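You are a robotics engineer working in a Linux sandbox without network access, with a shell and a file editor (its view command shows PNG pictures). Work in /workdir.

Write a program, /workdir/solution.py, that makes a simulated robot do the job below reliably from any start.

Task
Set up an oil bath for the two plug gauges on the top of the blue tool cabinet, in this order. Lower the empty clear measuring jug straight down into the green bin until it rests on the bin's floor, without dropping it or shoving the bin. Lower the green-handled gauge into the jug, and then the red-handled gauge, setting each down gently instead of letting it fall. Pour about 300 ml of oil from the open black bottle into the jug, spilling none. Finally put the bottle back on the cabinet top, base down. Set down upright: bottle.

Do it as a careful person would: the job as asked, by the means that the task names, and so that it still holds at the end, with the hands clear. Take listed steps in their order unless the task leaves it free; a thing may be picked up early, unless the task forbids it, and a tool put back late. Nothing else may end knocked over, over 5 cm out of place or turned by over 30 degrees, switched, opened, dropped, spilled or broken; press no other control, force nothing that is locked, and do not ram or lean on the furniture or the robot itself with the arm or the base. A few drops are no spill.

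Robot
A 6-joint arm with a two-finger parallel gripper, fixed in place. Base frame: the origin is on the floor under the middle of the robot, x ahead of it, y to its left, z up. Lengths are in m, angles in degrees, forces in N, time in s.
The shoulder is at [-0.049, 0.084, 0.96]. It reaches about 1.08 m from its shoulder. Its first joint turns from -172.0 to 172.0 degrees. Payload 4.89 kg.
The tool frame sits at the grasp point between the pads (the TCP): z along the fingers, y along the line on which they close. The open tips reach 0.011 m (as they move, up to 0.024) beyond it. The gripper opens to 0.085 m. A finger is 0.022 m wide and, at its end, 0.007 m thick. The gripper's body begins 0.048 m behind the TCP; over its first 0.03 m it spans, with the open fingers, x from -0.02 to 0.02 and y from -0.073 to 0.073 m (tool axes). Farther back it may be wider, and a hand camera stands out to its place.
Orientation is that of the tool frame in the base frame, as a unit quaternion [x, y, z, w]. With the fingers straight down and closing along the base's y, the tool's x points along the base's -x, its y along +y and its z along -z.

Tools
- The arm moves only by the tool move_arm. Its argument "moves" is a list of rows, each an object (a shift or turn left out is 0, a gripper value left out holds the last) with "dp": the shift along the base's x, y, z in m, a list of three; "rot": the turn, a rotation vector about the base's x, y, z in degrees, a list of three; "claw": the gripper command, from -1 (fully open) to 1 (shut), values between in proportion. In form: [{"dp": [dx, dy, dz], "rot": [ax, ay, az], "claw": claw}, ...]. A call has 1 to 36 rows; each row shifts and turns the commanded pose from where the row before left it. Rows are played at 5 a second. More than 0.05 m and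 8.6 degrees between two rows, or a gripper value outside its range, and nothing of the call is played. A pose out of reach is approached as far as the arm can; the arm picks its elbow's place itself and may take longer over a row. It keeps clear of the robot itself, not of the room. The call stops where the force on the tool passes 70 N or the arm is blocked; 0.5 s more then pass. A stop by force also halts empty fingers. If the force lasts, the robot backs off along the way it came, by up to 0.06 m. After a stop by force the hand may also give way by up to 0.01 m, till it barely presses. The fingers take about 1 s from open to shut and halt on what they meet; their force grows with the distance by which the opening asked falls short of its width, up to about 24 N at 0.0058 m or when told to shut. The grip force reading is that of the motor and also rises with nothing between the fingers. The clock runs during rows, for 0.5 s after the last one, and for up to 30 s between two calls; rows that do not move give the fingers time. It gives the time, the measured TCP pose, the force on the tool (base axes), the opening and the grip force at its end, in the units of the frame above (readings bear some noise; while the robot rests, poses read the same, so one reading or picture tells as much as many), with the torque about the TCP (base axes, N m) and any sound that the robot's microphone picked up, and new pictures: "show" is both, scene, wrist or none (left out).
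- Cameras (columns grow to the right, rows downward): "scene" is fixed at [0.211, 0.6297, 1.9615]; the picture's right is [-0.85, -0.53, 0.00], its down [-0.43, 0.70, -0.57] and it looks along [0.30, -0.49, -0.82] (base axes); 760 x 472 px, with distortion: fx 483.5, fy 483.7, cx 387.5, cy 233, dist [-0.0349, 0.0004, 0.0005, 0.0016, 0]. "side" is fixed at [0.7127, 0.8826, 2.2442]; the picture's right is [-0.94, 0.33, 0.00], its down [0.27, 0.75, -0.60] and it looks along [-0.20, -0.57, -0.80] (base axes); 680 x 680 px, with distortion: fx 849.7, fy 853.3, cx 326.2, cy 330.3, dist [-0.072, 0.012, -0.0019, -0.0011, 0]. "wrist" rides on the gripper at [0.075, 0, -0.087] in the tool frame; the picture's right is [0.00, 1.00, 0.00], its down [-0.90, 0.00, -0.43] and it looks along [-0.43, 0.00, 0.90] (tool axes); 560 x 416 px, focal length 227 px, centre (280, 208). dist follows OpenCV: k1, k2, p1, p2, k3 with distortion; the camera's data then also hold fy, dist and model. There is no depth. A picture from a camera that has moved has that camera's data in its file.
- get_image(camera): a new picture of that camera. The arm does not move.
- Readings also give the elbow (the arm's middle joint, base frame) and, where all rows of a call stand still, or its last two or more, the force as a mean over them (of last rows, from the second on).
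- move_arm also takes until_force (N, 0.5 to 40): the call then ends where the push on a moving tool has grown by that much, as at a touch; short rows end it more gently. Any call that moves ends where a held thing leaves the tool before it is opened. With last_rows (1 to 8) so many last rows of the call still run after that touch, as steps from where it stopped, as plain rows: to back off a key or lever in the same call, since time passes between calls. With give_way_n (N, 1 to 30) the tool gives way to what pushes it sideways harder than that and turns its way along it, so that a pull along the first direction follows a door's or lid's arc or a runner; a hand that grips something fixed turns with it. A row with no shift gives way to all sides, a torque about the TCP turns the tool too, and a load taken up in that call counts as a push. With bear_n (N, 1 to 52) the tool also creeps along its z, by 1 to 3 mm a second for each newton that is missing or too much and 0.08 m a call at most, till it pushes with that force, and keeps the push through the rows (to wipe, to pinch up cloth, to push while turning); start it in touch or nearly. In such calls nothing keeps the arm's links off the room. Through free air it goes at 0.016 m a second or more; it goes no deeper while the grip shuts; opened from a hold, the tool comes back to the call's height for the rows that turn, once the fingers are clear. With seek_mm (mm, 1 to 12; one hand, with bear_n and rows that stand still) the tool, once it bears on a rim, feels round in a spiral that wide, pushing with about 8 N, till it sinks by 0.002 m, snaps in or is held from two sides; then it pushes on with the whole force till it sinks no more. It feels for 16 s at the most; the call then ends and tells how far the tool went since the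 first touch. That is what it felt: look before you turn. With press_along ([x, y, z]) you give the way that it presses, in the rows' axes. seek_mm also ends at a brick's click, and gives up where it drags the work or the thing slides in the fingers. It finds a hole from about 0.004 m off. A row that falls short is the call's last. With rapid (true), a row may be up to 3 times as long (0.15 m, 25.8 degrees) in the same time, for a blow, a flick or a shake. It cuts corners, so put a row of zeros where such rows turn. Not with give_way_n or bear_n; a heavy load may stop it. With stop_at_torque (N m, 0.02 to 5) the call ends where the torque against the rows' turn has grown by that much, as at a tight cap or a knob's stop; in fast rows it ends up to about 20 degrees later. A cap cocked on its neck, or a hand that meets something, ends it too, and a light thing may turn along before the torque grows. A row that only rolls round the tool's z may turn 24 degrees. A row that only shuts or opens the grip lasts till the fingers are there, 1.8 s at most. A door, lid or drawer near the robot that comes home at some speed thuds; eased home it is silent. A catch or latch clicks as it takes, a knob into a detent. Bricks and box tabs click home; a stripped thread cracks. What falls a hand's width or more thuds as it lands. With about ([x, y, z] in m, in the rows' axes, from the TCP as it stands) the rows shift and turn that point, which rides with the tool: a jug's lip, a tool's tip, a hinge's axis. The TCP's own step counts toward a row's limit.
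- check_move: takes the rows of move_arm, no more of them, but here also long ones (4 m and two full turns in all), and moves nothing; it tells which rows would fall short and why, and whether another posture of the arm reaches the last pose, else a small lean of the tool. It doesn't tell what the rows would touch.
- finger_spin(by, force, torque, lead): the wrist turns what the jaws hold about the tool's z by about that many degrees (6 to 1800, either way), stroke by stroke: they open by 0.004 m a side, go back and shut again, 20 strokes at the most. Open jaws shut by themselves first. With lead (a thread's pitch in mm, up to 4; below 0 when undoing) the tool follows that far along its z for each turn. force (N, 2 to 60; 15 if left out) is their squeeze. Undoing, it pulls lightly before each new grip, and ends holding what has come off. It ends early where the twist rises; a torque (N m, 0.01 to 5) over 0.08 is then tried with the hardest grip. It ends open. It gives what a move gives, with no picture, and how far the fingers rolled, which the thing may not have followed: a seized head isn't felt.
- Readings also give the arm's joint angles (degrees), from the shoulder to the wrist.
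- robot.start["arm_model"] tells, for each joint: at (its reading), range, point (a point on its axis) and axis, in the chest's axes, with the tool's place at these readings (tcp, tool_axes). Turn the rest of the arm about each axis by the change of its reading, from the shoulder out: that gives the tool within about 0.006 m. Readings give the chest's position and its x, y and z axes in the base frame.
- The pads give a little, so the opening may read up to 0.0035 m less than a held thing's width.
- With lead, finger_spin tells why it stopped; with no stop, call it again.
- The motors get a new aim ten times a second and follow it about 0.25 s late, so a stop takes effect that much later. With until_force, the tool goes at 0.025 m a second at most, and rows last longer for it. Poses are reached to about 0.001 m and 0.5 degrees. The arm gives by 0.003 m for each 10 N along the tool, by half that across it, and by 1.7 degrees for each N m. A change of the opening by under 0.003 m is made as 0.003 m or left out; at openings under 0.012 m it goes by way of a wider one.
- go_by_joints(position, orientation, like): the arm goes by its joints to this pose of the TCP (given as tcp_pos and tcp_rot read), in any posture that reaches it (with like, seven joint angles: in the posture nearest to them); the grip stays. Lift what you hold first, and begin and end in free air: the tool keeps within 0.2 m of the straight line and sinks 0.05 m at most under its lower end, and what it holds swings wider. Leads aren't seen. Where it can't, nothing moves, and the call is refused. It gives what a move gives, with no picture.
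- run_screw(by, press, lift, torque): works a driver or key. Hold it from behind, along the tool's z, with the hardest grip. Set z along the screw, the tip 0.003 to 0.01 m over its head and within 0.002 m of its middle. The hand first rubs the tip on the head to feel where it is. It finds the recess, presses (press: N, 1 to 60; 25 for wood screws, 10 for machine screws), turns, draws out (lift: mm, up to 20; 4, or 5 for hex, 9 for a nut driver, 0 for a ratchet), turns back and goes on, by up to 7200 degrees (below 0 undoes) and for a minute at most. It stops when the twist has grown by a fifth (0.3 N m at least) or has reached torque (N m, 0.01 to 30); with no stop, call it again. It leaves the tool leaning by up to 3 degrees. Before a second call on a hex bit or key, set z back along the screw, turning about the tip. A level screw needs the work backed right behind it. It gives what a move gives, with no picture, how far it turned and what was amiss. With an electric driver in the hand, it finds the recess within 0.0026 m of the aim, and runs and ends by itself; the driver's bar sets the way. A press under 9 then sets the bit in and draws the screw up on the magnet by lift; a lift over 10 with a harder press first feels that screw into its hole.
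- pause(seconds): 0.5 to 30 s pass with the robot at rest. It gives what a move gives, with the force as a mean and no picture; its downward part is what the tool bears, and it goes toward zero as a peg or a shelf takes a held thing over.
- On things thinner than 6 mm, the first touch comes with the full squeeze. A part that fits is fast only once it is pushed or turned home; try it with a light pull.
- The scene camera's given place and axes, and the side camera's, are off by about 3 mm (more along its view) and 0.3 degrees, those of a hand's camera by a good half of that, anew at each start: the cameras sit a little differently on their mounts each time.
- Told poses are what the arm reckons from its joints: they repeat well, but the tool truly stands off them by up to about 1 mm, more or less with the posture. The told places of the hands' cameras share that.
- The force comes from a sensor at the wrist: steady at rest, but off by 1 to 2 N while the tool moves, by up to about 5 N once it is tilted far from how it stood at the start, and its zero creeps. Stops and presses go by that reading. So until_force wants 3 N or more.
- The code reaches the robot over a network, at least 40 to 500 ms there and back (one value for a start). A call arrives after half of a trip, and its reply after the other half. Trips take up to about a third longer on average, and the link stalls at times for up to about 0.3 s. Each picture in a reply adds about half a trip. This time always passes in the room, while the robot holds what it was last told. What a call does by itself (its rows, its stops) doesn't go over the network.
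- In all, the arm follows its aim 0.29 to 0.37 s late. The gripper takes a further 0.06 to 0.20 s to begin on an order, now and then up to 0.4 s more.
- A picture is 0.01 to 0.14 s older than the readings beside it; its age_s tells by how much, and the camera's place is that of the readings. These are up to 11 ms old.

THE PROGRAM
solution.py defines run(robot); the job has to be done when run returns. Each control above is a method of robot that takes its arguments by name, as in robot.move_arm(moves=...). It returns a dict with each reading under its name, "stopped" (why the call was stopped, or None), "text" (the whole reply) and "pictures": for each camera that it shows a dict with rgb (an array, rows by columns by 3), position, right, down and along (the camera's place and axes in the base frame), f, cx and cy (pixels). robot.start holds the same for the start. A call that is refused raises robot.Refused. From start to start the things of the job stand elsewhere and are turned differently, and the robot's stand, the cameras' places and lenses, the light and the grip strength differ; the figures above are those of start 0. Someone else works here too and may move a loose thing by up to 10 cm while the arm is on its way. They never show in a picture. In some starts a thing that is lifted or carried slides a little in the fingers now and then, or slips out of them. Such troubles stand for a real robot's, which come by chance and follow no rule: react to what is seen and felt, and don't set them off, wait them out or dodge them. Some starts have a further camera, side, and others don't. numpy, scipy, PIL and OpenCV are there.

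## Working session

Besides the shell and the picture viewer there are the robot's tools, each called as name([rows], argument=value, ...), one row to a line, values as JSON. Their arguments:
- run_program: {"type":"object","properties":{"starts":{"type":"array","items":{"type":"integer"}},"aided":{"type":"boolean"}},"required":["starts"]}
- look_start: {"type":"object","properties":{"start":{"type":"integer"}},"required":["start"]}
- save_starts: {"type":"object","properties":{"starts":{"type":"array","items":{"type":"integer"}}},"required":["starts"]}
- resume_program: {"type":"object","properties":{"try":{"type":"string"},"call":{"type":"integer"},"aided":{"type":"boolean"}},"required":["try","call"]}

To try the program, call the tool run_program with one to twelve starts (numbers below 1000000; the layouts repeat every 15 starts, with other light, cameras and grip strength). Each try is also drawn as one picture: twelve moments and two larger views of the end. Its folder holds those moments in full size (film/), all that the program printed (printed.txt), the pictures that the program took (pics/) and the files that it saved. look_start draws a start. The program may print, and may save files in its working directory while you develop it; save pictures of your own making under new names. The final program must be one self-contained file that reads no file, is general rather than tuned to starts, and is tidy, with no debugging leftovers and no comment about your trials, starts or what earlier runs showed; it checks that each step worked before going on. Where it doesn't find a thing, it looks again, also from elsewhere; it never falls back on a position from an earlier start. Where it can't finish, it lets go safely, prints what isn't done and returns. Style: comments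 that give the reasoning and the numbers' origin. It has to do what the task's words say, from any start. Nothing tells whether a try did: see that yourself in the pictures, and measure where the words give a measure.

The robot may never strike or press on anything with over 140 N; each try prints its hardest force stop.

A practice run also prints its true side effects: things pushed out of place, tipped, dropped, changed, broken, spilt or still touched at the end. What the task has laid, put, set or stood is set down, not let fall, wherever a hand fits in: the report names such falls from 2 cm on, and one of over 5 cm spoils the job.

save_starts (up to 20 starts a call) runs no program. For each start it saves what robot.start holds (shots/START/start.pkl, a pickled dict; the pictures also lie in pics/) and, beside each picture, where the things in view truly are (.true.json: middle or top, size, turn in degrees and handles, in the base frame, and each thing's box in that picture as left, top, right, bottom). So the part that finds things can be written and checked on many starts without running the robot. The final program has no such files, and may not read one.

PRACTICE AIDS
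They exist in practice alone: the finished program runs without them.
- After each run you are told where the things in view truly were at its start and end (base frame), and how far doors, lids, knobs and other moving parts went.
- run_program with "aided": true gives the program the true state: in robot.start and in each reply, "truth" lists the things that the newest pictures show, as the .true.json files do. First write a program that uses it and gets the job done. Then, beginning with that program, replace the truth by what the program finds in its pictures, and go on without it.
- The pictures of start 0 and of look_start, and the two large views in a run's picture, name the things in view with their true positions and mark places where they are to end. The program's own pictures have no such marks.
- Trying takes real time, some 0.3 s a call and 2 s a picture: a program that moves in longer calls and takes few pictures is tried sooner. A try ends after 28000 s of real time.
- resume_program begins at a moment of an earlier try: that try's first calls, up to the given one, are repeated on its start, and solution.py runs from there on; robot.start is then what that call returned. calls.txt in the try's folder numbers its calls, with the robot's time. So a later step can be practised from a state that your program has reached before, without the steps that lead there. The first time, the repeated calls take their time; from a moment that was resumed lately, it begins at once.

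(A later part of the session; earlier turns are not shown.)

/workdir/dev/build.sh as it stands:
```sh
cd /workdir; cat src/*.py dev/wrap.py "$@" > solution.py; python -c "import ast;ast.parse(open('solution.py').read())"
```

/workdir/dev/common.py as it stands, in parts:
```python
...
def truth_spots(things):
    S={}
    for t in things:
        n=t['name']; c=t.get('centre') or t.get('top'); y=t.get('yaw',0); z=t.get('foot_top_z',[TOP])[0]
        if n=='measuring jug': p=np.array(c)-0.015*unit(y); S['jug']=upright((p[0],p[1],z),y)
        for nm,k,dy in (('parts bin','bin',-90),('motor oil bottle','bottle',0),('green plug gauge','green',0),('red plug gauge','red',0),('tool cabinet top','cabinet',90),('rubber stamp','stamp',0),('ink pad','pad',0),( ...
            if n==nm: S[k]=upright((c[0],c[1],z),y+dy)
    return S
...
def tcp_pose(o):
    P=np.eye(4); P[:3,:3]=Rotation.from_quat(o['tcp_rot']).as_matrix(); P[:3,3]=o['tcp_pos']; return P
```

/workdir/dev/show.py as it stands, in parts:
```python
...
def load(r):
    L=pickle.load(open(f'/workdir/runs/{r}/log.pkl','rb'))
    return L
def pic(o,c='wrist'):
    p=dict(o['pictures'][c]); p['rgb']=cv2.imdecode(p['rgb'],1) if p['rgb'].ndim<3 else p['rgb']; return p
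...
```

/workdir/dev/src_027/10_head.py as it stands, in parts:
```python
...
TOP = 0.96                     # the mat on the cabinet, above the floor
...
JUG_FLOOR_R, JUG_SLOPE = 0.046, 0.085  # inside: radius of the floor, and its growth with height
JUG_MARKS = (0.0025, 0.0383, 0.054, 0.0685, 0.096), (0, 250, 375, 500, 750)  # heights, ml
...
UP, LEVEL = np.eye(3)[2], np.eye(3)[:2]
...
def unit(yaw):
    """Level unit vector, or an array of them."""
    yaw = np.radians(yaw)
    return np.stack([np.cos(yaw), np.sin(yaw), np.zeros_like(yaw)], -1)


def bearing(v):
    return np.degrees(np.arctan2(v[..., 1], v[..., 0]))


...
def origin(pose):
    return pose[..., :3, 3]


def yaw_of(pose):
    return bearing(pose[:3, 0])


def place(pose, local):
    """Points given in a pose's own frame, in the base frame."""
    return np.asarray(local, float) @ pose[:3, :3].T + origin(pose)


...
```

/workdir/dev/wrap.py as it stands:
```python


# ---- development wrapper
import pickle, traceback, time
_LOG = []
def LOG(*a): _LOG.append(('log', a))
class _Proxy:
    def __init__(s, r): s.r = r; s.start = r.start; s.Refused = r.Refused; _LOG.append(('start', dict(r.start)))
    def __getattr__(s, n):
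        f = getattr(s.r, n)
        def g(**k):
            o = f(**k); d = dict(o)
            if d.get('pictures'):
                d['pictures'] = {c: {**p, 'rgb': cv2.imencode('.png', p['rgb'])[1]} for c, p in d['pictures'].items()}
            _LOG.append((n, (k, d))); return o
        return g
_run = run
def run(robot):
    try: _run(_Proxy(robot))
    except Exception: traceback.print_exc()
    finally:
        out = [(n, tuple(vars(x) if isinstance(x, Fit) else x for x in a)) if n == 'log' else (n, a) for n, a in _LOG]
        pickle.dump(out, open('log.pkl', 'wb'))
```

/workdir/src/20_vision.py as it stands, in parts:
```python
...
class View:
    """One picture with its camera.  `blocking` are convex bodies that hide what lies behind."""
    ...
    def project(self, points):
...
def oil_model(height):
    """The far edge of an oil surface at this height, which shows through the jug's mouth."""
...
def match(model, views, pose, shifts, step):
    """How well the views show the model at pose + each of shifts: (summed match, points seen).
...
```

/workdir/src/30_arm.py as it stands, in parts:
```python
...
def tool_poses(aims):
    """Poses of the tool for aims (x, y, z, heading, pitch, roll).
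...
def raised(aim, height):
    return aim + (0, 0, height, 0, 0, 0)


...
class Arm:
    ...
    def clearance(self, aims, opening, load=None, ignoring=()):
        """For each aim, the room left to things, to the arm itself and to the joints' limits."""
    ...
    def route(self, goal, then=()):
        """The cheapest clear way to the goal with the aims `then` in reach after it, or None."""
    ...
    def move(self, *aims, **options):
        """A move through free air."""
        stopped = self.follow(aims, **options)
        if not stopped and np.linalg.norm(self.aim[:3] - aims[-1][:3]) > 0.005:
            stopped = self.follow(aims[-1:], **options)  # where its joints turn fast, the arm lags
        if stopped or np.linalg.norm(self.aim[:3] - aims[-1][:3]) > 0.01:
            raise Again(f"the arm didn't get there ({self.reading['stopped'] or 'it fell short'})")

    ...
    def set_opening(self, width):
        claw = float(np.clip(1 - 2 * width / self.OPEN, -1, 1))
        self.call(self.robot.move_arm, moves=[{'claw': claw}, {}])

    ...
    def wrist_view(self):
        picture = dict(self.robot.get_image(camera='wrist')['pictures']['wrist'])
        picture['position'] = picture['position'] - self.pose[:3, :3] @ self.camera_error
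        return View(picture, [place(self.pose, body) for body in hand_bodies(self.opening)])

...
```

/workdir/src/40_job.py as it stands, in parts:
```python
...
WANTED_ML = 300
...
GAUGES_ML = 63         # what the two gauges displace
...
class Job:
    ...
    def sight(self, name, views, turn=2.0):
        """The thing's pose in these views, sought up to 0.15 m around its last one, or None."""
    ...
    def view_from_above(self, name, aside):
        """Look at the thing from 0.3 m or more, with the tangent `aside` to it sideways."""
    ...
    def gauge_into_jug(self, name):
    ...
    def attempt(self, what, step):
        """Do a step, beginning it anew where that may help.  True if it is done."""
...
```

View /workdir/dev/ends_029.png

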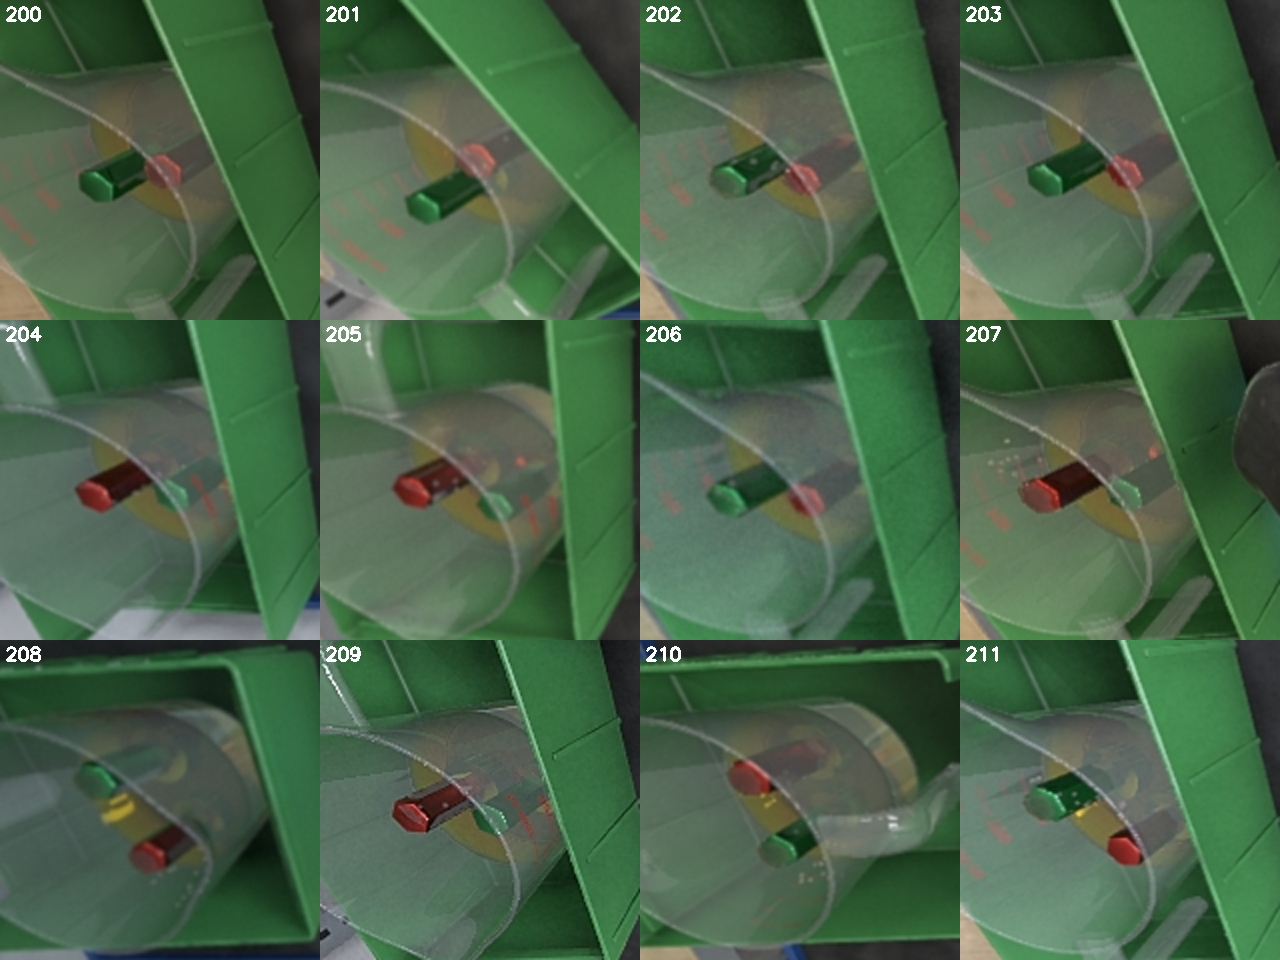

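run_program(starts=[212,213,214,1007,2012,3003,4009,50014,60006,70005,800003,900010])

```text
start 212: the program ran to its end; ended at 521 s after 309 calls; force stops 0; side effects: none; picture: runs/030_start212/film.png
truly, at the start (base frame, m): measuring jug middle [0.531, 0.264, 1.032], turned 99.0 degrees; parts bin middle [0.651, -0.133, 1.022], turned 98.0 degrees; green plug gauge middle [0.804, 0.262, 1.008], turned 69.0 degrees; red plug gauge middle [0.853, 0.323, 1.008], turned 64.0 degrees; motor oil bottle middle [0.555, 0.09, 1.071], turned 134.0 degrees; tool cabinet top top [0.668, 0.07, 0.96], turned -90.0 degrees
truly, at the end (base frame, m): measuring jug middle [0.65, -0.131, 1.036], turned 10.0 degrees; parts bin middle [0.651, -0.133, 1.022], turned 98.0 degrees; green plug gauge middle [0.64, -0.157, 1.016], turned -12.0 degrees; red plug gauge middle [0.633, -0.108, 1.016], turned 163.0 degrees; motor oil bottle middle [0.549, 0.181, 1.071], turned 164.0 degrees; tool cabinet top top [0.668, 0.07, 0.96], turned -90.0 degrees; ink pad middle [0.73, 0.072, 0.968], turned -90.0 degrees; rubber stamp middle [0.73, 0.212, 0.999], turned -90.0 degrees; lid middle [0.83, 0.012, 0.971], turned -90.0 degrees; top tool cabinet drawer middle [0.566, 0.07, 0.863], slid to 0.0 (shut 0.0, open 0.375)
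truly, parts that move: top tool cabinet drawer slides from 0 (shut) to 375 (open) mm: 0 at the start, 0 to 0 on the way, 0 at the end; second tool cabinet drawer slides from 0 (shut) to 375 (open) mm: 0 at the start, 0 to 0 on the way, 0 at the end; third tool cabinet drawer slides from 0 (shut) to 375 (open) mm: 0 at the start, 0 to 0 on the way, 0 at the end
Oil poured: 286 ml; seen at the end: 286 ml
Done.

start 213: the program ran to its end; ended at 533 s after 303 calls; force stops 0; side effects: none; picture: runs/030_start213/film.png
truly, at the start (base frame, m): measuring jug middle [0.486, 0.288, 1.032], turned -117.0 degrees; parts bin middle [0.593, -0.15, 1.022], turned -90.0 degrees; green plug gauge middle [0.727, 0.318, 1.008], turned -45.0 degrees; red plug gauge middle [0.755, 0.228, 1.008], turned 148.0 degrees; motor oil bottle middle [0.652, -0.03, 1.071], turned 1.0 degrees; tool cabinet top top [0.618, 0.07, 0.96], turned -90.0 degrees
truly, at the end (base frame, m): measuring jug middle [0.591, -0.149, 1.036], turned 179.0 degrees; parts bin middle [0.593, -0.15, 1.022], turned -90.0 degrees; green plug gauge middle [0.601, -0.125, 1.016], turned 73.0 degrees; red plug gauge middle [0.619, -0.166, 1.016], turned 97.0 degrees; motor oil bottle middle [0.574, 0.071, 1.071], turned -95.0 degrees; tool cabinet top top [0.618, 0.07, 0.96], turned -90.0 degrees; ink pad middle [0.703, 0.11, 0.968], turned -90.0 degrees; lid middle [0.803, 0.05, 0.971], turned -90.0 degrees; rubber stamp middle [0.703, 0.25, 0.999], turned -90.0 degrees; top tool cabinet drawer middle [0.516, 0.07, 0.863], slid to 0.0 (shut 0.0, open 0.375)
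truly, parts that move: top tool cabinet drawer slides from 0 (shut) to 375 (open) mm: 0 at the start, 0 to 0 on the way, 0 at the end; second tool cabinet drawer slides from 0 (shut) to 375 (open) mm: 0 at the start, 0 to 0 on the way, 0 at the end; third tool cabinet drawer slides from 0 (shut) to 375 (open) mm: 0 at the start, 0 to 0 on the way, 0 at the end
Oil poured: 304 ml; seen at the end: 314 ml
Done.

start 214: the program ran to its end; ended at 464 s after 277 calls; force stops 0; side effects: none; picture: runs/030_start214/film.png
truly, at the start (base frame, m): measuring jug middle [0.474, 0.375, 1.032], turned 110.0 degrees; parts bin middle [0.65, -0.129, 1.022], turned 84.0 degrees; green plug gauge middle [0.804, 0.239, 1.008], turned 3.0 degrees; red plug gauge middle [0.789, 0.37, 1.008], turned -128.0 degrees; motor oil bottle middle [0.471, 0.182, 1.071], turned 13.0 degrees; tool cabinet top top [0.618, 0.12, 0.96], turned -90.0 degrees; ink pad middle [0.658, 0.16, 0.968], turned -90.0 degrees
truly, at the end (base frame, m): measuring jug middle [0.648, -0.125, 1.036], turned -4.0 degrees; parts bin middle [0.65, -0.129, 1.022], turned 84.0 degrees; green plug gauge middle [0.621, -0.142, 1.016], turned -121.0 degrees; red plug gauge middle [0.654, -0.112, 1.016], turned -102.0 degrees; motor oil bottle middle [0.468, 0.181, 1.071], turned 14.0 degrees; tool cabinet top top [0.618, 0.12, 0.96], turned -90.0 degrees; ink pad middle [0.658, 0.16, 0.968], turned -90.0 degrees; lid middle [0.758, 0.1, 0.971], turned -90.0 degrees; rubber stamp middle [0.658, 0.3, 0.999], turned -90.0 degrees; top tool cabinet drawer middle [0.516, 0.12, 0.863], slid to 0.0 (shut 0.0, open 0.375)
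truly, parts that move: top tool cabinet drawer slides from 0 (shut) to 375 (open) mm: 0 at the start, 0 to 0 on the way, 0 at the end; second tool cabinet drawer slides from 0 (shut) to 375 (open) mm: 0 at the start, 0 to 0 on the way, 0 at the end; third tool cabinet drawer slides from 0 (shut) to 375 (open) mm: 0 at the start, 0 to 0 on the way, 0 at the end
lowering the jug into the bin: the measuring jug is not where it was
Oil poured: 304 ml; seen at the end: 298 ml
Done.

start 1007: the program ran to its end; ended at 482 s after 280 calls; force stops 0; side effects: none; picture: runs/030_start1007/film.png
truly, at the start (base frame, m): measuring jug middle [0.531, 0.264, 1.032], turned 99.0 degrees; parts bin middle [0.651, -0.133, 1.022], turned 98.0 degrees; green plug gauge middle [0.804, 0.262, 1.008], turned 69.0 degrees; red plug gauge middle [0.853, 0.323, 1.008], turned 64.0 degrees; motor oil bottle middle [0.555, 0.09, 1.071], turned 134.0 degrees; tool cabinet top top [0.668, 0.07, 0.96], turned -90.0 degrees
truly, at the end (base frame, m): measuring jug middle [0.649, -0.129, 1.036], turned 9.0 degrees; parts bin middle [0.651, -0.133, 1.022], turned 98.0 degrees; green plug gauge middle [0.64, -0.154, 1.016], turned -11.0 degrees; red plug gauge middle [0.631, -0.107, 1.016], turned 165.0 degrees; motor oil bottle middle [0.551, 0.192, 1.071], turned 153.0 degrees; tool cabinet top top [0.668, 0.07, 0.96], turned -90.0 degrees; ink pad middle [0.73, 0.072, 0.968], turned -90.0 degrees; rubber stamp middle [0.73, 0.212, 0.999], turned -90.0 degrees; lid middle [0.83, 0.012, 0.971], turned -90.0 degrees; top tool cabinet drawer middle [0.566, 0.07, 0.863], slid to 0.0 (shut 0.0, open 0.375)
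truly, parts that move: top tool cabinet drawer slides from 0 (shut) to 375 (open) mm: 0 at the start, 0 to 0 on the way, 0 at the end; second tool cabinet drawer slides from 0 (shut) to 375 (open) mm: 0 at the start, 0 to 0 on the way, 0 at the end; third tool cabinet drawer slides from 0 (shut) to 375 (open) mm: 0 at the start, 0 to 0 on the way, 0 at the end
lowering the jug into the bin: the fingers missed the measuring jug
Oil poured: 280 ml; seen at the end: 260 ml
Done.

start 2012: the program ran to its end; ended at 536 s after 310 calls; force stops 0; side effects: none; picture: runs/030_start2012/film.png
truly, at the start (base frame, m): measuring jug middle [0.531, 0.264, 1.032], turned 99.0 degrees; parts bin middle [0.651, -0.133, 1.022], turned 98.0 degrees; green plug gauge middle [0.804, 0.262, 1.008], turned 69.0 degrees; red plug gauge middle [0.853, 0.323, 1.008], turned 64.0 degrees; motor oil bottle middle [0.555, 0.09, 1.071], turned 134.0 degrees; tool cabinet top top [0.668, 0.07, 0.96], turned -90.0 degrees
truly, at the end (base frame, m): measuring jug middle [0.648, -0.131, 1.036], turned 7.0 degrees; parts bin middle [0.651, -0.133, 1.022], turned 98.0 degrees; green plug gauge middle [0.638, -0.153, 1.016], turned -14.0 degrees; red plug gauge middle [0.63, -0.11, 1.016], turned 165.0 degrees; motor oil bottle middle [0.546, 0.191, 1.071], turned 153.0 degrees; tool cabinet top top [0.668, 0.07, 0.96], turned -90.0 degrees; ink pad middle [0.73, 0.072, 0.968], turned -90.0 degrees; rubber stamp middle [0.73, 0.212, 0.999], turned -90.0 degrees; lid middle [0.83, 0.012, 0.971], turned -90.0 degrees; top tool cabinet drawer middle [0.566, 0.07, 0.863], slid to 0.0 (shut 0.0, open 0.375)
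truly, parts that move: top tool cabinet drawer slides from 0 (shut) to 375 (open) mm: 0 at the start, 0 to 0 on the way, 0 at the end; second tool cabinet drawer slides from 0 (shut) to 375 (open) mm: 0 at the start, 0 to 0 on the way, 0 at the end; third tool cabinet drawer slides from 0 (shut) to 375 (open) mm: 0 at the start, 0 to 0 on the way, 0 at the end
Oil poured: 288 ml; seen at the end: 278 ml
Done.

start 3003: the program ran to its end; ended at 532 s after 324 calls; force stops 0; side effects: none; picture: runs/030_start3003/film.png
truly, at the start (base frame, m): measuring jug middle [0.486, 0.288, 1.032], turned -117.0 degrees; parts bin middle [0.593, -0.15, 1.022], turned -90.0 degrees; green plug gauge middle [0.727, 0.318, 1.008], turned -45.0 degrees; red plug gauge middle [0.755, 0.228, 1.008], turned 148.0 degrees; motor oil bottle middle [0.652, -0.03, 1.071], turned 1.0 degrees; tool cabinet top top [0.618, 0.07, 0.96], turned -90.0 degrees; box of panel pins middle [0.462, -0.491, 1.398], turned -85.0 degrees
truly, at the end (base frame, m): measuring jug middle [0.591, -0.15, 1.036], turned -179.0 degrees; parts bin middle [0.593, -0.15, 1.022], turned -90.0 degrees; green plug gauge middle [0.598, -0.126, 1.016], turned 77.0 degrees; red plug gauge middle [0.62, -0.164, 1.016], turned 101.0 degrees; motor oil bottle middle [0.577, 0.075, 1.071], turned -88.0 degrees; tool cabinet top top [0.618, 0.07, 0.96], turned -90.0 degrees; ink pad middle [0.703, 0.11, 0.968], turned -90.0 degrees; lid middle [0.803, 0.05, 0.971], turned -90.0 degrees; rubber stamp middle [0.703, 0.25, 0.999], turned -90.0 degrees; top tool cabinet drawer middle [0.516, 0.07, 0.863], slid to 0.0 (shut 0.0, open 0.375)
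truly, parts that move: top tool cabinet drawer slides from 0 (shut) to 375 (open) mm: 0 at the start, 0 to 0 on the way, 0 at the end; second tool cabinet drawer slides from 0 (shut) to 375 (open) mm: 0 at the start, 0 to 0 on the way, 0 at the end; third tool cabinet drawer slides from 0 (shut) to 375 (open) mm: 0 at the start, 0 to 0 on the way, 0 at the end
lowering the jug into the bin: the measuring jug is not where it was
pouring the oil: no clear way was found
pouring the oil: the oil bottle is not where it was
Oil poured: 308 ml; seen at the end: 306 ml
Done.

start 4009: the program ran to its end; ended at 434 s after 267 calls; force stops 0; side effects: none; picture: runs/030_start4009/film.png
truly, at the start (base frame, m): measuring jug middle [0.474, 0.375, 1.032], turned 111.0 degrees; parts bin middle [0.65, -0.129, 1.022], turned 84.0 degrees; green plug gauge middle [0.804, 0.239, 1.008], turned 3.0 degrees; red plug gauge middle [0.789, 0.37, 1.008], turned -127.0 degrees; motor oil bottle middle [0.471, 0.182, 1.071], turned 13.0 degrees; tool cabinet top top [0.618, 0.12, 0.96], turned -90.0 degrees
truly, at the end (base frame, m): measuring jug middle [0.649, -0.126, 1.036], turned -6.0 degrees; parts bin middle [0.65, -0.129, 1.022], turned 84.0 degrees; green plug gauge middle [0.622, -0.142, 1.016], turned -122.0 degrees; red plug gauge middle [0.657, -0.115, 1.016], turned -106.0 degrees; motor oil bottle middle [0.474, 0.183, 1.071], turned 14.0 degrees; tool cabinet top top [0.618, 0.12, 0.96], turned -90.0 degrees; ink pad middle [0.658, 0.16, 0.968], turned -90.0 degrees; lid middle [0.758, 0.1, 0.971], turned -90.0 degrees; rubber stamp middle [0.658, 0.3, 0.999], turned -90.0 degrees; top tool cabinet drawer middle [0.516, 0.12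, 0.863], slid to 0.0 (shut 0.0, open 0.375)
truly, parts that move: top tool cabinet drawer slides from 0 (shut) to 375 (open) mm: 0 at the start, 0 to 0 on the way, 0 at the end; second tool cabinet drawer slides from 0 (shut) to 375 (open) mm: 0 at the start, 0 to 0 on the way, 0 at the end; third tool cabinet drawer slides from 0 (shut) to 375 (open) mm: 0 at the start, 0 to 0 on the way, 0 at the end
Oil poured: 298 ml; seen at the end: 296 ml
Done.

start 50014: the program ran to its end; ended at 454 s after 287 calls; force stops 0; side effects: none; picture: runs/030_start50014/film.png
truly, at the start (base frame, m): measuring jug middle [0.474, 0.375, 1.032], turned 110.0 degrees; parts bin middle [0.65, -0.129, 1.022], turned 84.0 degrees; green plug gauge middle [0.804, 0.239, 1.008], turned 3.0 degrees; red plug gauge middle [0.789, 0.37, 1.008], turned -128.0 degrees; motor oil bottle middle [0.471, 0.182, 1.071], turned 13.0 degrees; tool cabinet top top [0.618, 0.12, 0.96], turned -90.0 degrees; box of panel pins middle [0.462, -0.441, 1.398], turned -85.0 degrees; penetrating oil can middle [0.46, -0.577, 1.453], turned -97.0 degrees
truly, at the end (base frame, m): measuring jug middle [0.654, -0.131, 1.036], turned -6.0 degrees; parts bin middle [0.651, -0.129, 1.022], turned 84.0 degrees; green plug gauge middle [0.627, -0.148, 1.016], turned -122.0 degrees; red plug gauge middle [0.66, -0.124, 1.016], turned -112.0 degrees; motor oil bottle middle [0.471, 0.181, 1.071], turned 14.0 degrees; tool cabinet top top [0.618, 0.12, 0.96], turned -90.0 degrees; ink pad middle [0.658, 0.16, 0.968], turned -90.0 degrees; lid middle [0.758, 0.1, 0.971], turned -90.0 degrees; rubber stamp middle [0.658, 0.3, 0.999], turned -90.0 degrees; top tool cabinet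 drawer middle [0.516, 0.12, 0.863], slid to 0.0 (shut 0.0, open 0.375)
truly, parts that move: top tool cabinet drawer slides from 0 (shut) to 375 (open) mm: 0 at the start, 0 to 0 on the way, 0 at the end; second tool cabinet drawer slides from 0 (shut) to 375 (open) mm: 0 at the start, 0 to 0 on the way, 0 at the end; third tool cabinet drawer slides from 0 (shut) to 375 (open) mm: 0 at the start, 0 to 0 on the way, 0 at the end
Oil poured: 312 ml; seen at the end: 314 ml
Done.

start 60006: the program ran to its end; ended at 517 s after 335 calls; force stops 0; side effects: none; picture: runs/030_start60006/film.png
truly, at the start (base frame, m): measuring jug middle [0.496, 0.264, 1.032], turned -175.0 degrees; parts bin middle [0.687, -0.19, 1.022], turned 118.0 degrees; green plug gauge middle [0.803, 0.188, 1.008], turned 131.0 degrees; red plug gauge middle [0.76, 0.083, 1.008], turned 53.0 degrees; motor oil bottle middle [0.468, -0.089, 1.071], turned -41.0 degrees; tool cabinet top top [0.618, 0.02, 0.96], turned -90.0 degrees; rubber stamp middle [0.623, 0.2, 0.999], turned -90.0 degrees
truly, at the end (base frame, m): measuring jug middle [0.684, -0.189, 1.036], turned 30.0 degrees; parts bin middle [0.687, -0.19, 1.022], turned 118.0 degrees; green plug gauge middle [0.683, -0.213, 1.016], turned 75.0 degrees; red plug gauge middle [0.662, -0.174, 1.016], turned 168.0 degrees; motor oil bottle middle [0.478, 0.023, 1.071], turned -166.0 degrees; tool cabinet top top [0.618, 0.02, 0.96], turned -90.0 degrees; lid middle [0.723, 0.0, 0.971], turned -90.0 degrees; ink pad middle [0.623, 0.06, 0.968], turned -90.0 degrees; rubber stamp middle [0.623, 0.2, 0.999], turned -90.0 degrees; top tool cabinet drawer middle [0.516, 0.02, 0.863], slid to 0.0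 (shut 0.0, open 0.375)
truly, parts that move: top tool cabinet drawer slides from 0 (shut) to 375 (open) mm: 0 at the start, 0 to 0 on the way, 0 at the end; second tool cabinet drawer slides from 0 (shut) to 375 (open) mm: 0 at the start, 0 to 0 on the way, 0 at the end; third tool cabinet drawer slides from 0 (shut) to 375 (open) mm: 0 at the start, 0 to 0 on the way, 0 at the end
lowering the jug into the bin: the measuring jug is not where it was
Oil poured: 292 ml; seen at the end: 310 ml
Done.

start 70005: the program ran to its end; ended at 482 s after 286 calls; force stops 0; side effects: none; picture: runs/030_start70005/film.png
truly, at the start (base frame, m): measuring jug middle [0.484, 0.28, 1.032], turned -90.0 degrees; parts bin middle [0.555, -0.091, 1.022], turned -178.0 degrees; green plug gauge middle [0.681, 0.345, 1.008], turned 97.0 degrees; red plug gauge middle [0.767, 0.294, 1.008], turned 8.0 degrees; motor oil bottle middle [0.498, 0.104, 1.071], turned 157.0 degrees; tool cabinet top top [0.618, 0.12, 0.96], turned -90.0 degrees
truly, at the end (base frame, m): measuring jug middle [0.559, -0.089, 1.036], turned 93.0 degrees; parts bin middle [0.555, -0.091, 1.022], turned -178.0 degrees; green plug gauge middle [0.581, -0.103, 1.016], turned 89.0 degrees; red plug gauge middle [0.535, -0.103, 1.016], turned -170.0 degrees; motor oil bottle middle [0.498, 0.104, 1.071], turned 157.0 degrees; tool cabinet top top [0.618, 0.12, 0.96], turned -90.0 degrees; ink pad middle [0.68, 0.135, 0.968], turned -90.0 degrees; rubber stamp middle [0.68, 0.275, 0.999], turned -90.0 degrees; lid middle [0.78, 0.075, 0.971], turned -90.0 degrees; top tool cabinet drawer middle [0.516, 0.12, 0.863], slid to 0.0 (shut 0.0, open 0.375)
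truly, parts that move: top tool cabinet drawer slides from 0 (shut) to 375 (open) mm: 0 at the start, 0 to 0 on the way, 0 at the end; second tool cabinet drawer slides from 0 (shut) to 375 (open) mm: 0 at the start, 0 to 0 on the way, 0 at the end; third tool cabinet drawer slides from 0 (shut) to 375 (open) mm: 0 at the start, 0 to 0 on the way, 0 at the end
Oil poured: 304 ml; seen at the end: 302 ml
Done.

start 800003: the program ran to its end; ended at 548 s after 334 calls; force stops 0; side effects: none; picture: runs/030_start800003/film.png
truly, at the start (base frame, m): measuring jug middle [0.577, 0.251, 1.032], turned 161.0 degrees; parts bin middle [0.581, -0.208, 1.022], turned 97.0 degrees; green plug gauge middle [0.76, 0.322, 1.008], turned 38.0 degrees; red plug gauge middle [0.795, 0.191, 1.008], turned -117.0 degrees; motor oil bottle middle [0.531, -0.041, 1.071], turned 171.0 degrees; tool cabinet top top [0.618, 0.02, 0.96], turned -90.0 degrees
truly, at the end (base frame, m): measuring jug middle [0.579, -0.205, 1.036], turned 7.0 degrees; parts bin middle [0.581, -0.208, 1.022], turned 97.0 degrees; green plug gauge middle [0.573, -0.227, 1.016], turned -39.0 degrees; red plug gauge middle [0.556, -0.184, 1.016], turned -5.0 degrees; motor oil bottle middle [0.498, 0.049, 1.071], turned 25.0 degrees; tool cabinet top top [0.618, 0.02, 0.96], turned -90.0 degrees; ink pad middle [0.71, 0.06, 0.968], turned -90.0 degrees; rubber stamp middle [0.71, 0.2, 0.999], turned -90.0 degrees; lid middle [0.81, 0.0, 0.971], turned -90.0 degrees; top tool cabinet drawer middle [0.516, 0.02, 0.863], slid to 0.0 (shut 0.0, open 0.375)
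truly, parts that move: top tool cabinet drawer slides from 0 (shut) to 375 (open) mm: 0 at the start, 0 to 0 on the way, 0 at the end; second tool cabinet drawer slides from 0 (shut) to 375 (open) mm: 0 at the start, 0 to 0 on the way, 0 at the end; third tool cabinet drawer slides from 0 (shut) to 375 (open) mm: 0 at the start, 0 to 0 on the way, 0 at the end
lowering the jug into the bin: the measuring jug is not where it was
Oil poured: 288 ml; seen at the end: 288 ml
Done.

start 900010: the program ran to its end; ended at 578 s after 344 calls; force stops 0; side effects: none; picture: runs/030_start900010/film.png
truly, at the start (base frame, m): measuring jug middle [0.481, 0.238, 1.032], turned -35.0 degrees; parts bin middle [0.582, -0.089, 1.022], turned -101.0 degrees; green plug gauge middle [0.8, 0.238, 1.008], turned -159.0 degrees; red plug gauge middle [0.816, 0.34, 1.008], turned -103.0 degrees; motor oil bottle middle [0.51, 0.068, 1.071], turned 0.0 degrees; tool cabinet top top [0.618, 0.07, 0.96], turned -90.0 degrees
truly, at the end (base frame, m): measuring jug middle [0.584, -0.094, 1.036], turned 167.0 degrees; parts bin middle [0.582, -0.089, 1.022], turned -101.0 degrees; green plug gauge middle [0.601, -0.074, 1.016], turned -75.0 degrees; red plug gauge middle [0.594, -0.117, 1.016], turned 164.0 degrees; motor oil bottle middle [0.477, 0.151, 1.071], turned -151.0 degrees; tool cabinet top top [0.618, 0.07, 0.96], turned -90.0 degrees; ink pad middle [0.68, 0.128, 0.968], turned -90.0 degrees; rubber stamp middle [0.68, 0.268, 0.999], turned -90.0 degrees; lid middle [0.78, 0.068, 0.971], turned -90.0 degrees; top tool cabinet drawer middle [0.516, 0.07, 0.863], slid to 0.0 (shut 0.0, open 0.375)
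truly, parts that move: top tool cabinet drawer slides from 0 (shut) to 375 (open) mm: 0 at the start, 0 to 0 on the way, 0 at the end; second tool cabinet drawer slides from 0 (shut) to 375 (open) mm: 0 at the start, 0 to 0 on the way, 0 at the end; third tool cabinet drawer slides from 0 (shut) to 375 (open) mm: 0 at the start, 0 to 0 on the way, 0 at the end
pouring the oil: the fingers missed the oil bottle
Oil poured: 284 ml; seen at the end: 288 ml
Done.
```

```bash
cd /workdir && ls dev | tr '\n' ' ' | cut -c1-1500; echo; ls runs | cut -d_ -f1 | uniq -c | tr '\n' ' '; echo; grep -l -i "displac" dev/*.py notes* *.md 2>/dev/null; grep -i -h "displac" -r dev --include=*.py | sort | uniq | cut -c1-200 | head; for s in 1007 3003 900010; do ls runs/030_start$s | tr '\n' ' '; done
```

```text
build.sh calls.py cam.py common.py ds.py e50.py ed.py ends_029.png final.sh final_029.py fitb.py fitb2.py inhand.py inject1.py jugs.pkl lev.py m.png m0.png m1.png m2.png m3.png mkjug.py mont.py moves.py mp.py ov.py ov2.py path.py pr.sh show.py slides.py src_020 src_023 src_024 src_027 src_v1 state.py t0.py t1.py t10.py t11.py t12.py t13.py t14.py t15.py t16.py t17.py t18.py t19.py t2.py t20.py t21.py t22.py t23.py t24.py t3.py t30.py t31.py t32.py t33.py t34.py t35.py t36.py t37.py t38.py t39.py t4.py t5.py t50.py t51.py t52.py t53.py t54.out t54.py t55.py t56.py t57.py t58.py t59.py t6.py t7.py t8.py t9.py t_cab.py tq.py wrap.py x1.py x10.py x11.py x2.py x3.py x4.py x5.py x6.py x7.py x8.py x9.py xlib.py 

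      1 002       1 003       1 004       1 005       1 006      12 009       1 010       2 011       4 012       1 013       4 014       3 015       1 016       1 017       1 018       1 019      12 020       4 021       1 022      12 023      12 024       3 025      12 026       6 027       6 028      12 029      12 030 
dev/final_029.py
GAUGES_ML = 63         # what the two gauges displace
calls.txt film film.png pics printed.txt solution.py calls.txt film film.png pics printed.txt solution.py calls.txt film film.png pics printed.txt solution.py 
```

```bash
cd /workdir/dev && python - <<'E'
from show import *
L=load('028_start150'); raw={}
for k,a in L:
    if k not in('start','log'): raw.update({x['name']:x for x in a[1].get('truth') or []})
for n in ('measuring jug','motor oil bottle'): print(str(raw[n])[:700])
E
cat > x12.py <<'E'


def run(robot):
    global GAUGES_ML
    robot = _Proxy(robot); job = Job(robot); GAUGES_ML = 0
    def levels(tag):
        out = []
        for a in (0.75, 0.65, 0.85, 0.7):
            views = job.view_from_above('jug', a) + job.view_from_above('jug', -a)
            jug = job.sight('jug', views); hs = np.arange(0.01, 0.09, 0.00025); l = []
            for view in views:
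                t, s = np.array([match(oil_model(h), [view], jug, np.zeros((1, 3)), 0.001) for h in hs])[..., 0].T
                l.append(hs[(t / np.maximum(s, 20)).argmax()])
            out.append(np.interp(np.mean(l), *JUG_MARKS))
        print(tag, np.round(out), round(np.mean(out), 1))
    for what, step in [('s', job.survey), ('j', job.jug_into_bin), ('p', job.pour), ('b', job.bottle_back),
                       ('l', lambda: levels('none')), ('g', lambda: job.gauge_into_jug('green')), ('l', lambda: levels('green')),
                       ('r', lambda: job.gauge_into_jug('red')), ('l', lambda: levels('both'))]:
        if not job.attempt(what, step): break
    pickle.dump([(n, tuple(vars(x) if isinstance(x, Fit) else x for x in a)) if n == 'log' else (n, a) for n, a in _LOG], open('log.pkl', 'wb'))
E
bash build.sh dev/x12.py
```

```text
{'name': 'measuring jug', 'centre': [0.557, -0.089, 1.036], 'size': [0.173, 0.12, 0.145], 'yaw': 93.0, 'tilt': 0, 'foot_top_z': [0.964, 1.109], 'handles': [[0.552, -0.009, 1.044]]}
{'name': 'motor oil bottle', 'centre': [0.499, 0.104, 1.071], 'size': [0.117, 0.058, 0.223], 'yaw': 157.0, 'tilt': 0, 'foot_top_z': [0.96, 1.183]}
```

run_program(starts=[0,1,9], aided=true)

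```text
start 0: the program ran to its end; ended at 704 s after 325 calls; force stops 0; side effects: none; picture: runs/031_start0/film.png
truly, at the start (base frame, m): measuring jug middle [0.484, 0.28, 1.032], turned -90.0 degrees; parts bin middle [0.555, -0.091, 1.022], turned -178.0 degrees; green plug gauge middle [0.681, 0.345, 1.008], turned 97.0 degrees; red plug gauge middle [0.767, 0.294, 1.008], turned 8.0 degrees; motor oil bottle middle [0.498, 0.104, 1.071], turned 157.0 degrees; tool cabinet top top [0.618, 0.12, 0.96], turned -90.0 degrees
truly, at the end (base frame, m): measuring jug middle [0.558, -0.09, 1.036], turned 94.0 degrees; parts bin middle [0.555, -0.091, 1.022], turned -178.0 degrees; green plug gauge middle [0.582, -0.104, 1.016], turned 88.0 degrees; red plug gauge middle [0.538, -0.105, 1.016], turned -171.0 degrees; motor oil bottle middle [0.497, 0.103, 1.071], turned 158.0 degrees; tool cabinet top top [0.618, 0.12, 0.96], turned -90.0 degrees; ink pad middle [0.68, 0.135, 0.968], turned -90.0 degrees; rubber stamp middle [0.68, 0.275, 0.999], turned -90.0 degrees; lid middle [0.78, 0.075, 0.971], turned -90.0 degrees; top tool cabinet drawer middle [0.516, 0.12, 0.863], slid to 0.0 (shut 0.0, open 0.375)
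truly, parts that move: top tool cabinet drawer slides from 0 (shut) to 375 (open) mm: 0 at the start, 0 to 0 on the way, 0 at the end; second tool cabinet drawer slides from 0 (shut) to 375 (open) mm: 0 at the start, 0 to 0 on the way, 0 at the end; third tool cabinet drawer slides from 0 (shut) to 375 (open) mm: 0 at the start, 0 to 0 on the way, 0 at the end
none [303. 308. 304. 305.] 305.3
green [340. 343. 344. 342.] 342.4
both [376. 375. 384. 377.] 378.0

start 1: the program ran to its end; ended at 615 s after 362 calls; force stops 0; side effects: none; picture: runs/031_start1/film.png
truly, at the start (base frame, m): measuring jug middle [0.476, 0.366, 1.032], turned 86.0 degrees; parts bin middle [0.603, -0.13, 1.022], turned 92.0 degrees; green plug gauge middle [0.767, 0.285, 1.008], turned 37.0 degrees; red plug gauge middle [0.697, 0.349, 1.008], turned 76.0 degrees; motor oil bottle middle [0.446, 0.16, 1.071], turned -75.0 degrees; tool cabinet top top [0.618, 0.12, 0.96], turned -90.0 degrees
truly, at the end (base frame, m): measuring jug middle [0.599, -0.127, 1.036], turned 2.0 degrees; parts bin middle [0.603, -0.13, 1.022], turned 92.0 degrees; green plug gauge middle [0.574, -0.147, 1.016], turned -86.0 degrees; red plug gauge middle [0.603, -0.118, 1.016], turned 120.0 degrees; motor oil bottle middle [0.445, 0.163, 1.071], turned -75.0 degrees; tool cabinet top top [0.618, 0.12, 0.96], turned -90.0 degrees; ink pad middle [0.645, 0.16, 0.968], turned -90.0 degrees; lid middle [0.745, 0.1, 0.971], turned -90.0 degrees; rubber stamp middle [0.645, 0.3, 0.999], turned -90.0 degrees; top tool cabinet drawer middle [0.516, 0.12, 0.863], slid to 0.0 (shut 0.0, open 0.375)
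truly, parts that move: top tool cabinet drawer slides from 0 (shut) to 375 (open) mm: 0 at the start, 0 to 0 on the way, 0 at the end; second tool cabinet drawer slides from 0 (shut) to 375 (open) mm: 0 at the start, 0 to 0 on the way, 0 at the end; third tool cabinet drawer slides from 0 (shut) to 375 (open) mm: 0 at the start, 0 to 0 on the way, 0 at the end
none [294. 295. 298. 296.] 296.1
green [345. 341. 343. 343.] 343.2
both [375. 391. 377. 378.] 380.4

start 9: the program ran to its end; ended at 536 s after 331 calls; force stops 0; side effects: none; picture: runs/031_start9/film.png
truly, at the start (base frame, m): measuring jug middle [0.535, 0.306, 1.032], turned -90.0 degrees; parts bin middle [0.693, -0.107, 1.022], turned 87.0 degrees; green plug gauge middle [0.802, 0.232, 1.008], turned 51.0 degrees; red plug gauge middle [0.773, 0.357, 1.008], turned -1.0 degrees; motor oil bottle middle [0.486, 0.159, 1.071], turned -161.0 degrees; tool cabinet top top [0.618, 0.07, 0.96], turned -90.0 degrees; box of panel pins middle [0.462, -0.491, 1.398], turned -85.0 degrees
truly, at the end (base frame, m): measuring jug middle [0.69, -0.104, 1.036], turned 174.0 degrees; parts bin middle [0.693, -0.107, 1.022], turned 87.0 degrees; green plug gauge middle [0.706, -0.082, 1.016], turned 135.0 degrees; red plug gauge middle [0.699, -0.128, 1.016], turned -101.0 degrees; motor oil bottle middle [0.489, 0.16, 1.071], turned -160.0 degrees; tool cabinet top top [0.618, 0.07, 0.96], turned -90.0 degrees; lid middle [0.78, 0.077, 0.971], turned -90.0 degrees; ink pad middle [0.68, 0.137, 0.968], turned -90.0 degrees; rubber stamp middle [0.68, 0.277, 0.999], turned -90.0 degrees; top tool cabinet drawer middle [0.516, 0.07, 0.863], slid to 0.0 (shut 0.0, open 0.375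)
truly, parts that move: top tool cabinet drawer slides from 0 (shut) to 375 (open) mm: 0 at the start, 0 to 0 on the way, 0 at the end; second tool cabinet drawer slides from 0 (shut) to 375 (open) mm: 0 at the start, 0 to 0 on the way, 0 at the end; third tool cabinet drawer slides from 0 (shut) to 375 (open) mm: 0 at the start, 0 to 0 on the way, 0 at the end
none [302. 304. 299. 303.] 302.3
green [352. 350. 351. 351.] 351.1
both [388. 375. 384. 390.] 384.2
```

```bash
cd /workdir && cat > dev/x13.py <<'E'


def run(robot):
    global GAUGES_ML, WANTED_ML
    robot = _Proxy(robot); job = Job(robot); GAUGES_ML = 0; WANTED_ML = 290; arm = job.arm
    def levels(tag):
        out = []
        for a in (0.75, 0.7):
            views = job.view_from_above('jug', a) + job.view_from_above('jug', -a)
            jug = job.sight('jug', views); hs = np.arange(0.01, 0.09, 0.00025); l = []
            for view in views:
                t, s = np.array([match(oil_model(h), [view], jug, np.zeros((1, 3)), 0.001) for h in hs])[..., 0].T
                l.append(hs[(t / np.maximum(s, 20)).argmax()])
            out.append(np.interp(np.mean(l), *JUG_MARKS))
        print(tag, np.round(out), round(np.mean(out), 1))
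        jug = job.things['jug']; h = yaw_of(jug) + 90; arm.set_opening(0.085)
        for d, z, p in [(d, z, p) for d in (0.185, 0.2, 0.22) for z, p in ((0.075, -15), (0.09, -10), (0.12, 0), (0.14, 10))]:
            aim = np.array([0, 0, 0, h, p, 0.]); eye = origin(jug) - d * unit(h) + z * UP
            aim[:3] = eye - place(tool_poses(aim), (0.075, 0, -0.087))
            if arm.clearance([aim], arm.opening)[0] > 0.012:
                way = arm.route(aim)
                if way:
                    arm.move(*way); arm.wrist_view(); LOG('side', tag, jug, arm.camera_error); print('side', d, z, p); arm.move(raised(aim, 0.1)); return
    for what, step in [('s', job.survey), ('p', job.pour), ('b', job.bottle_back),
                       ('l', lambda: levels('none')), ('g', lambda: job.gauge_into_jug('green')), ('l', lambda: levels('green')),
                       ('r', lambda: job.gauge_into_jug('red')), ('l', lambda: levels('both'))]:
        if not job.attempt(what, step): break
    pickle.dump([(n, tuple(vars(x) if isinstance(x, Fit) else x for x in a)) if n == 'log' else (n, a) for n, a in _LOG], open('log.pkl', 'wb'))
E
bash dev/build.sh dev/x13.py
```

```text
(no output)
```

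run_program(starts=[6,7,8], aided=true)

```text
start 6: the program ran to its end; ended at 489 s after 304 calls; force stops 0; side effects: none; picture: runs/032_start6/film.png
truly, at the start (base frame, m): measuring jug middle [0.496, 0.264, 1.032], turned -175.0 degrees; parts bin middle [0.687, -0.19, 1.022], turned 118.0 degrees; green plug gauge middle [0.803, 0.188, 1.008], turned 131.0 degrees; red plug gauge middle [0.76, 0.083, 1.008], turned 53.0 degrees; motor oil bottle middle [0.468, -0.089, 1.071], turned -41.0 degrees; tool cabinet top top [0.618, 0.02, 0.96], turned -90.0 degrees; box of panel pins middle [0.462, -0.541, 1.398], turned -85.0 degrees
truly, at the end (base frame, m): measuring jug middle [0.496, 0.264, 1.032], turned -175.0 degrees; parts bin middle [0.687, -0.19, 1.022], turned 118.0 degrees; green plug gauge middle [0.508, 0.289, 1.012], turned -134.0 degrees; red plug gauge middle [0.508, 0.243, 1.012], turned -40.0 degrees; motor oil bottle middle [0.476, 0.023, 1.071], turned -164.0 degrees; tool cabinet top top [0.618, 0.02, 0.96], turned -90.0 degrees; rubber stamp middle [0.623, 0.2, 0.999], turned -90.0 degrees
truly, parts that move: top tool cabinet drawer slides from 0 (shut) to 375 (open) mm: 0 at the start, 0 to 0 on the way, 0 at the end; second tool cabinet drawer slides from 0 (shut) to 375 (open) mm: 0 at the start, 0 to 0 on the way, 0 at the end; third tool cabinet drawer slides from 0 (shut) to 375 (open) mm: 0 at the start, 0 to 0 on the way, 0 at the end
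none [281. 280.] 281.0
green [316. 316.] 316.3
both [344. 345.] 344.6

start 7: the program ran to its end; ended at 459 s after 338 calls; force stops 0; side effects: none; picture: runs/032_start7/film.png
truly, at the start (base frame, m): measuring jug middle [0.505, 0.328, 1.032], turned 155.0 degrees; parts bin middle [0.587, -0.133, 1.022], turned -88.0 degrees; green plug gauge middle [0.732, 0.171, 1.008], turned -43.0 degrees; red plug gauge middle [0.716, 0.31, 1.008], turned -171.0 degrees; motor oil bottle middle [0.491, 0.047, 1.071], turned 143.0 degrees; tool cabinet top top [0.618, 0.07, 0.96], turned -90.0 degrees
truly, at the end (base frame, m): measuring jug middle [0.504, 0.328, 1.032], turned 156.0 degrees; parts bin middle [0.587, -0.133, 1.022], turned -88.0 degrees; green plug gauge middle [0.509, 0.303, 1.012], turned -149.0 degrees; red plug gauge middle [0.517, 0.345, 1.012], turned -59.0 degrees; motor oil bottle middle [0.497, 0.153, 1.071], turned 151.0 degrees; tool cabinet top top [0.618, 0.07, 0.96], turned -90.0 degrees; rubber stamp middle [0.68, 0.217, 0.999], turned -90.0 degrees
truly, parts that move: top tool cabinet drawer slides from 0 (shut) to 375 (open) mm: 0 at the start, 0 to 0 on the way, 0 at the end; second tool cabinet drawer slides from 0 (shut) to 375 (open) mm: 0 at the start, 0 to 0 on the way, 0 at the end; third tool cabinet drawer slides from 0 (shut) to 375 (open) mm: 0 at the start, 0 to 0 on the way, 0 at the end
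none [281. 287.] 284.4
green [322. 322.] 322.3
both [351. 351.] 351.1

start 8: the program ran to its end; ended at 570 s after 314 calls; force stops 0; side effects: none; picture: runs/032_start8/film.png
truly, at the start (base frame, m): measuring jug middle [0.577, 0.251, 1.032], turned 161.0 degrees; parts bin middle [0.581, -0.208, 1.022], turned 97.0 degrees; green plug gauge middle [0.76, 0.322, 1.008], turned 38.0 degrees; red plug gauge middle [0.795, 0.191, 1.008], turned -117.0 degrees; motor oil bottle middle [0.531, -0.041, 1.071], turned 171.0 degrees; tool cabinet top top [0.618, 0.02, 0.96], turned -90.0 degrees
truly, at the end (base frame, m): measuring jug middle [0.576, 0.251, 1.032], turned 161.0 degrees; parts bin middle [0.581, -0.208, 1.022], turned 97.0 degrees; green plug gauge middle [0.596, 0.27, 1.012], turned 103.0 degrees; red plug gauge middle [0.58, 0.226, 1.012], turned 131.0 degrees; motor oil bottle middle [0.473, 0.022, 1.071], turned 26.0 degrees; tool cabinet top top [0.618, 0.02, 0.96], turned -90.0 degrees; rubber stamp middle [0.71, 0.2, 0.999], turned -90.0 degrees
truly, parts that move: top tool cabinet drawer slides from 0 (shut) to 375 (open) mm: 0 at the start, 0 to 0 on the way, 0 at the end; second tool cabinet drawer slides from 0 (shut) to 375 (open) mm: 0 at the start, 0 to 0 on the way, 0 at the end; third tool cabinet drawer slides from 0 (shut) to 375 (open) mm: 0 at the start, 0 to 0 on the way, 0 at the end
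p: the oil bottle did not come to rest at the right height
p: the oil bottle is not where it was
none [298. 296.] 297.4
green [336. 333.] 334.7
both [367. 368.] 367.5
```

```bash
cd /workdir/dev && cat > t60.py <<'E'
from show import *
def level_views(r):
    L=load(r); out=[]; cam=np.zeros(3); pics=[]; T={}
    for k,a in L:
        if k=='log' and a[0]=='camera': cam=a[1]
        elif k=='get_image' and a[0]['camera']=='wrist':
            pics.append(a[1]); 
        if k not in('log','start'): T.update(truth_spots(a[1].get('truth') or []))
        if k=='log' and a[0]=='sight' and a[1]=='jug' and len(pics)>1:
            vs=[]
            for o in pics[-2:]:
                p=pic(o); p['position']=np.array(p['position'])-tcp_pose(o)[:3,:3]@cam; v=View(p); v.rgb=p['rgb']; v.o=o; vs.append(v)
            jug=a[2]['pose'] if a[3]['total']<1.05*a[2]['total'] else a[3]['pose']
            sl=[np.hypot(*(v.eye-origin(jug))[:2])/(v.eye[2]-TOP-.05) for v in vs]
            if min(sl)>.35 and all(abs(v.project(origin(jug)[None])[0,0]-280)>90 for v in vs): out.append((vs,jug,T.get('jug')))
    return out
def strip(v,jug,half=75):
    hs=np.arange(0.085,0.015,-0.00025); az=bearing(origin(jug)-v.eye)+np.arange(-half,half,.4)
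    P=origin(jug)+unit(az)[None]*(JUG_FLOOR_R+hs*JUG_SLOPE)[:,None,None]+hs[:,None,None]*UP
    return cv2.remap(v.rgb,v.project(P),None,cv2.INTER_CUBIC),hs
def read(v,jug):
    hs=np.arange(0.01,0.09,0.00025); t,s=np.array([match(oil_model(h),[v],jug,np.zeros((1,3)),0.001) for h in hs])[...,0].T
    return hs[(t/np.maximum(s,20)).argmax()]
if __name__=='__main__':
  rows=[]
  for r in sys.argv[1:]:
    V=[x for x in level_views(r) if x[0][0].o['grip_force']<8 or x[0][0].o['opening']>.07]; print(r,len(V))
    n=len(V)//3
    for j in (0,2*n):
        vs,jug,tr=V[j]; row=[]
        print('  dj',np.round((origin(jug)-origin(tr))*1e3,1),[round(read(v,jug)*1e3,1) for v in vs])
        for v in vs:
            s,hs=strip(v,jug); s=np.clip(s*1.5,0,255).astype(np.uint8); y=int((0.085-read(v,jug))/0.00025); s[y,::6]=255
            row.append(s)
        rows.append(np.hstack(row))
  im=np.vstack([np.hstack(rows[i:i+2]) for i in range(0,len(rows),2)]); cv2.imwrite('m.png',im[...,::-1])
E
python t60.py 031_start1 031_start9 032_start6 032_start8
```

```text
Traceback (most recent call last):
  File "/workdir/dev/t60.py", line 27, in <module>
    V=[x for x in level_views(r) if x[0][0].o['grip_force']<8 or x[0][0].o['opening']>.07]; print(r,len(V))
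                  ~~~~~~~~~~~^^^
  File "/workdir/dev/t60.py", line 12, in level_views
    p=pic(o); p['position']=np.array(p['position'])-tcp_pose(o)[:3,:3]@cam; v=View(p); v.rgb=p['rgb']; v.o=o; vs.append(v)
                                                    ~~~~~~~~^^^
  File "/workdir/dev/common.py", line 29, in tcp_pose
    P=np.eye(4); P[:3,:3]=Rotation.from_quat(o['tcp_rot']).as_matrix(); P[:3,3]=o['tcp_pos']; return P
                                             ~^^^^^^^^^^^
KeyError: 'tcp_rot'
```

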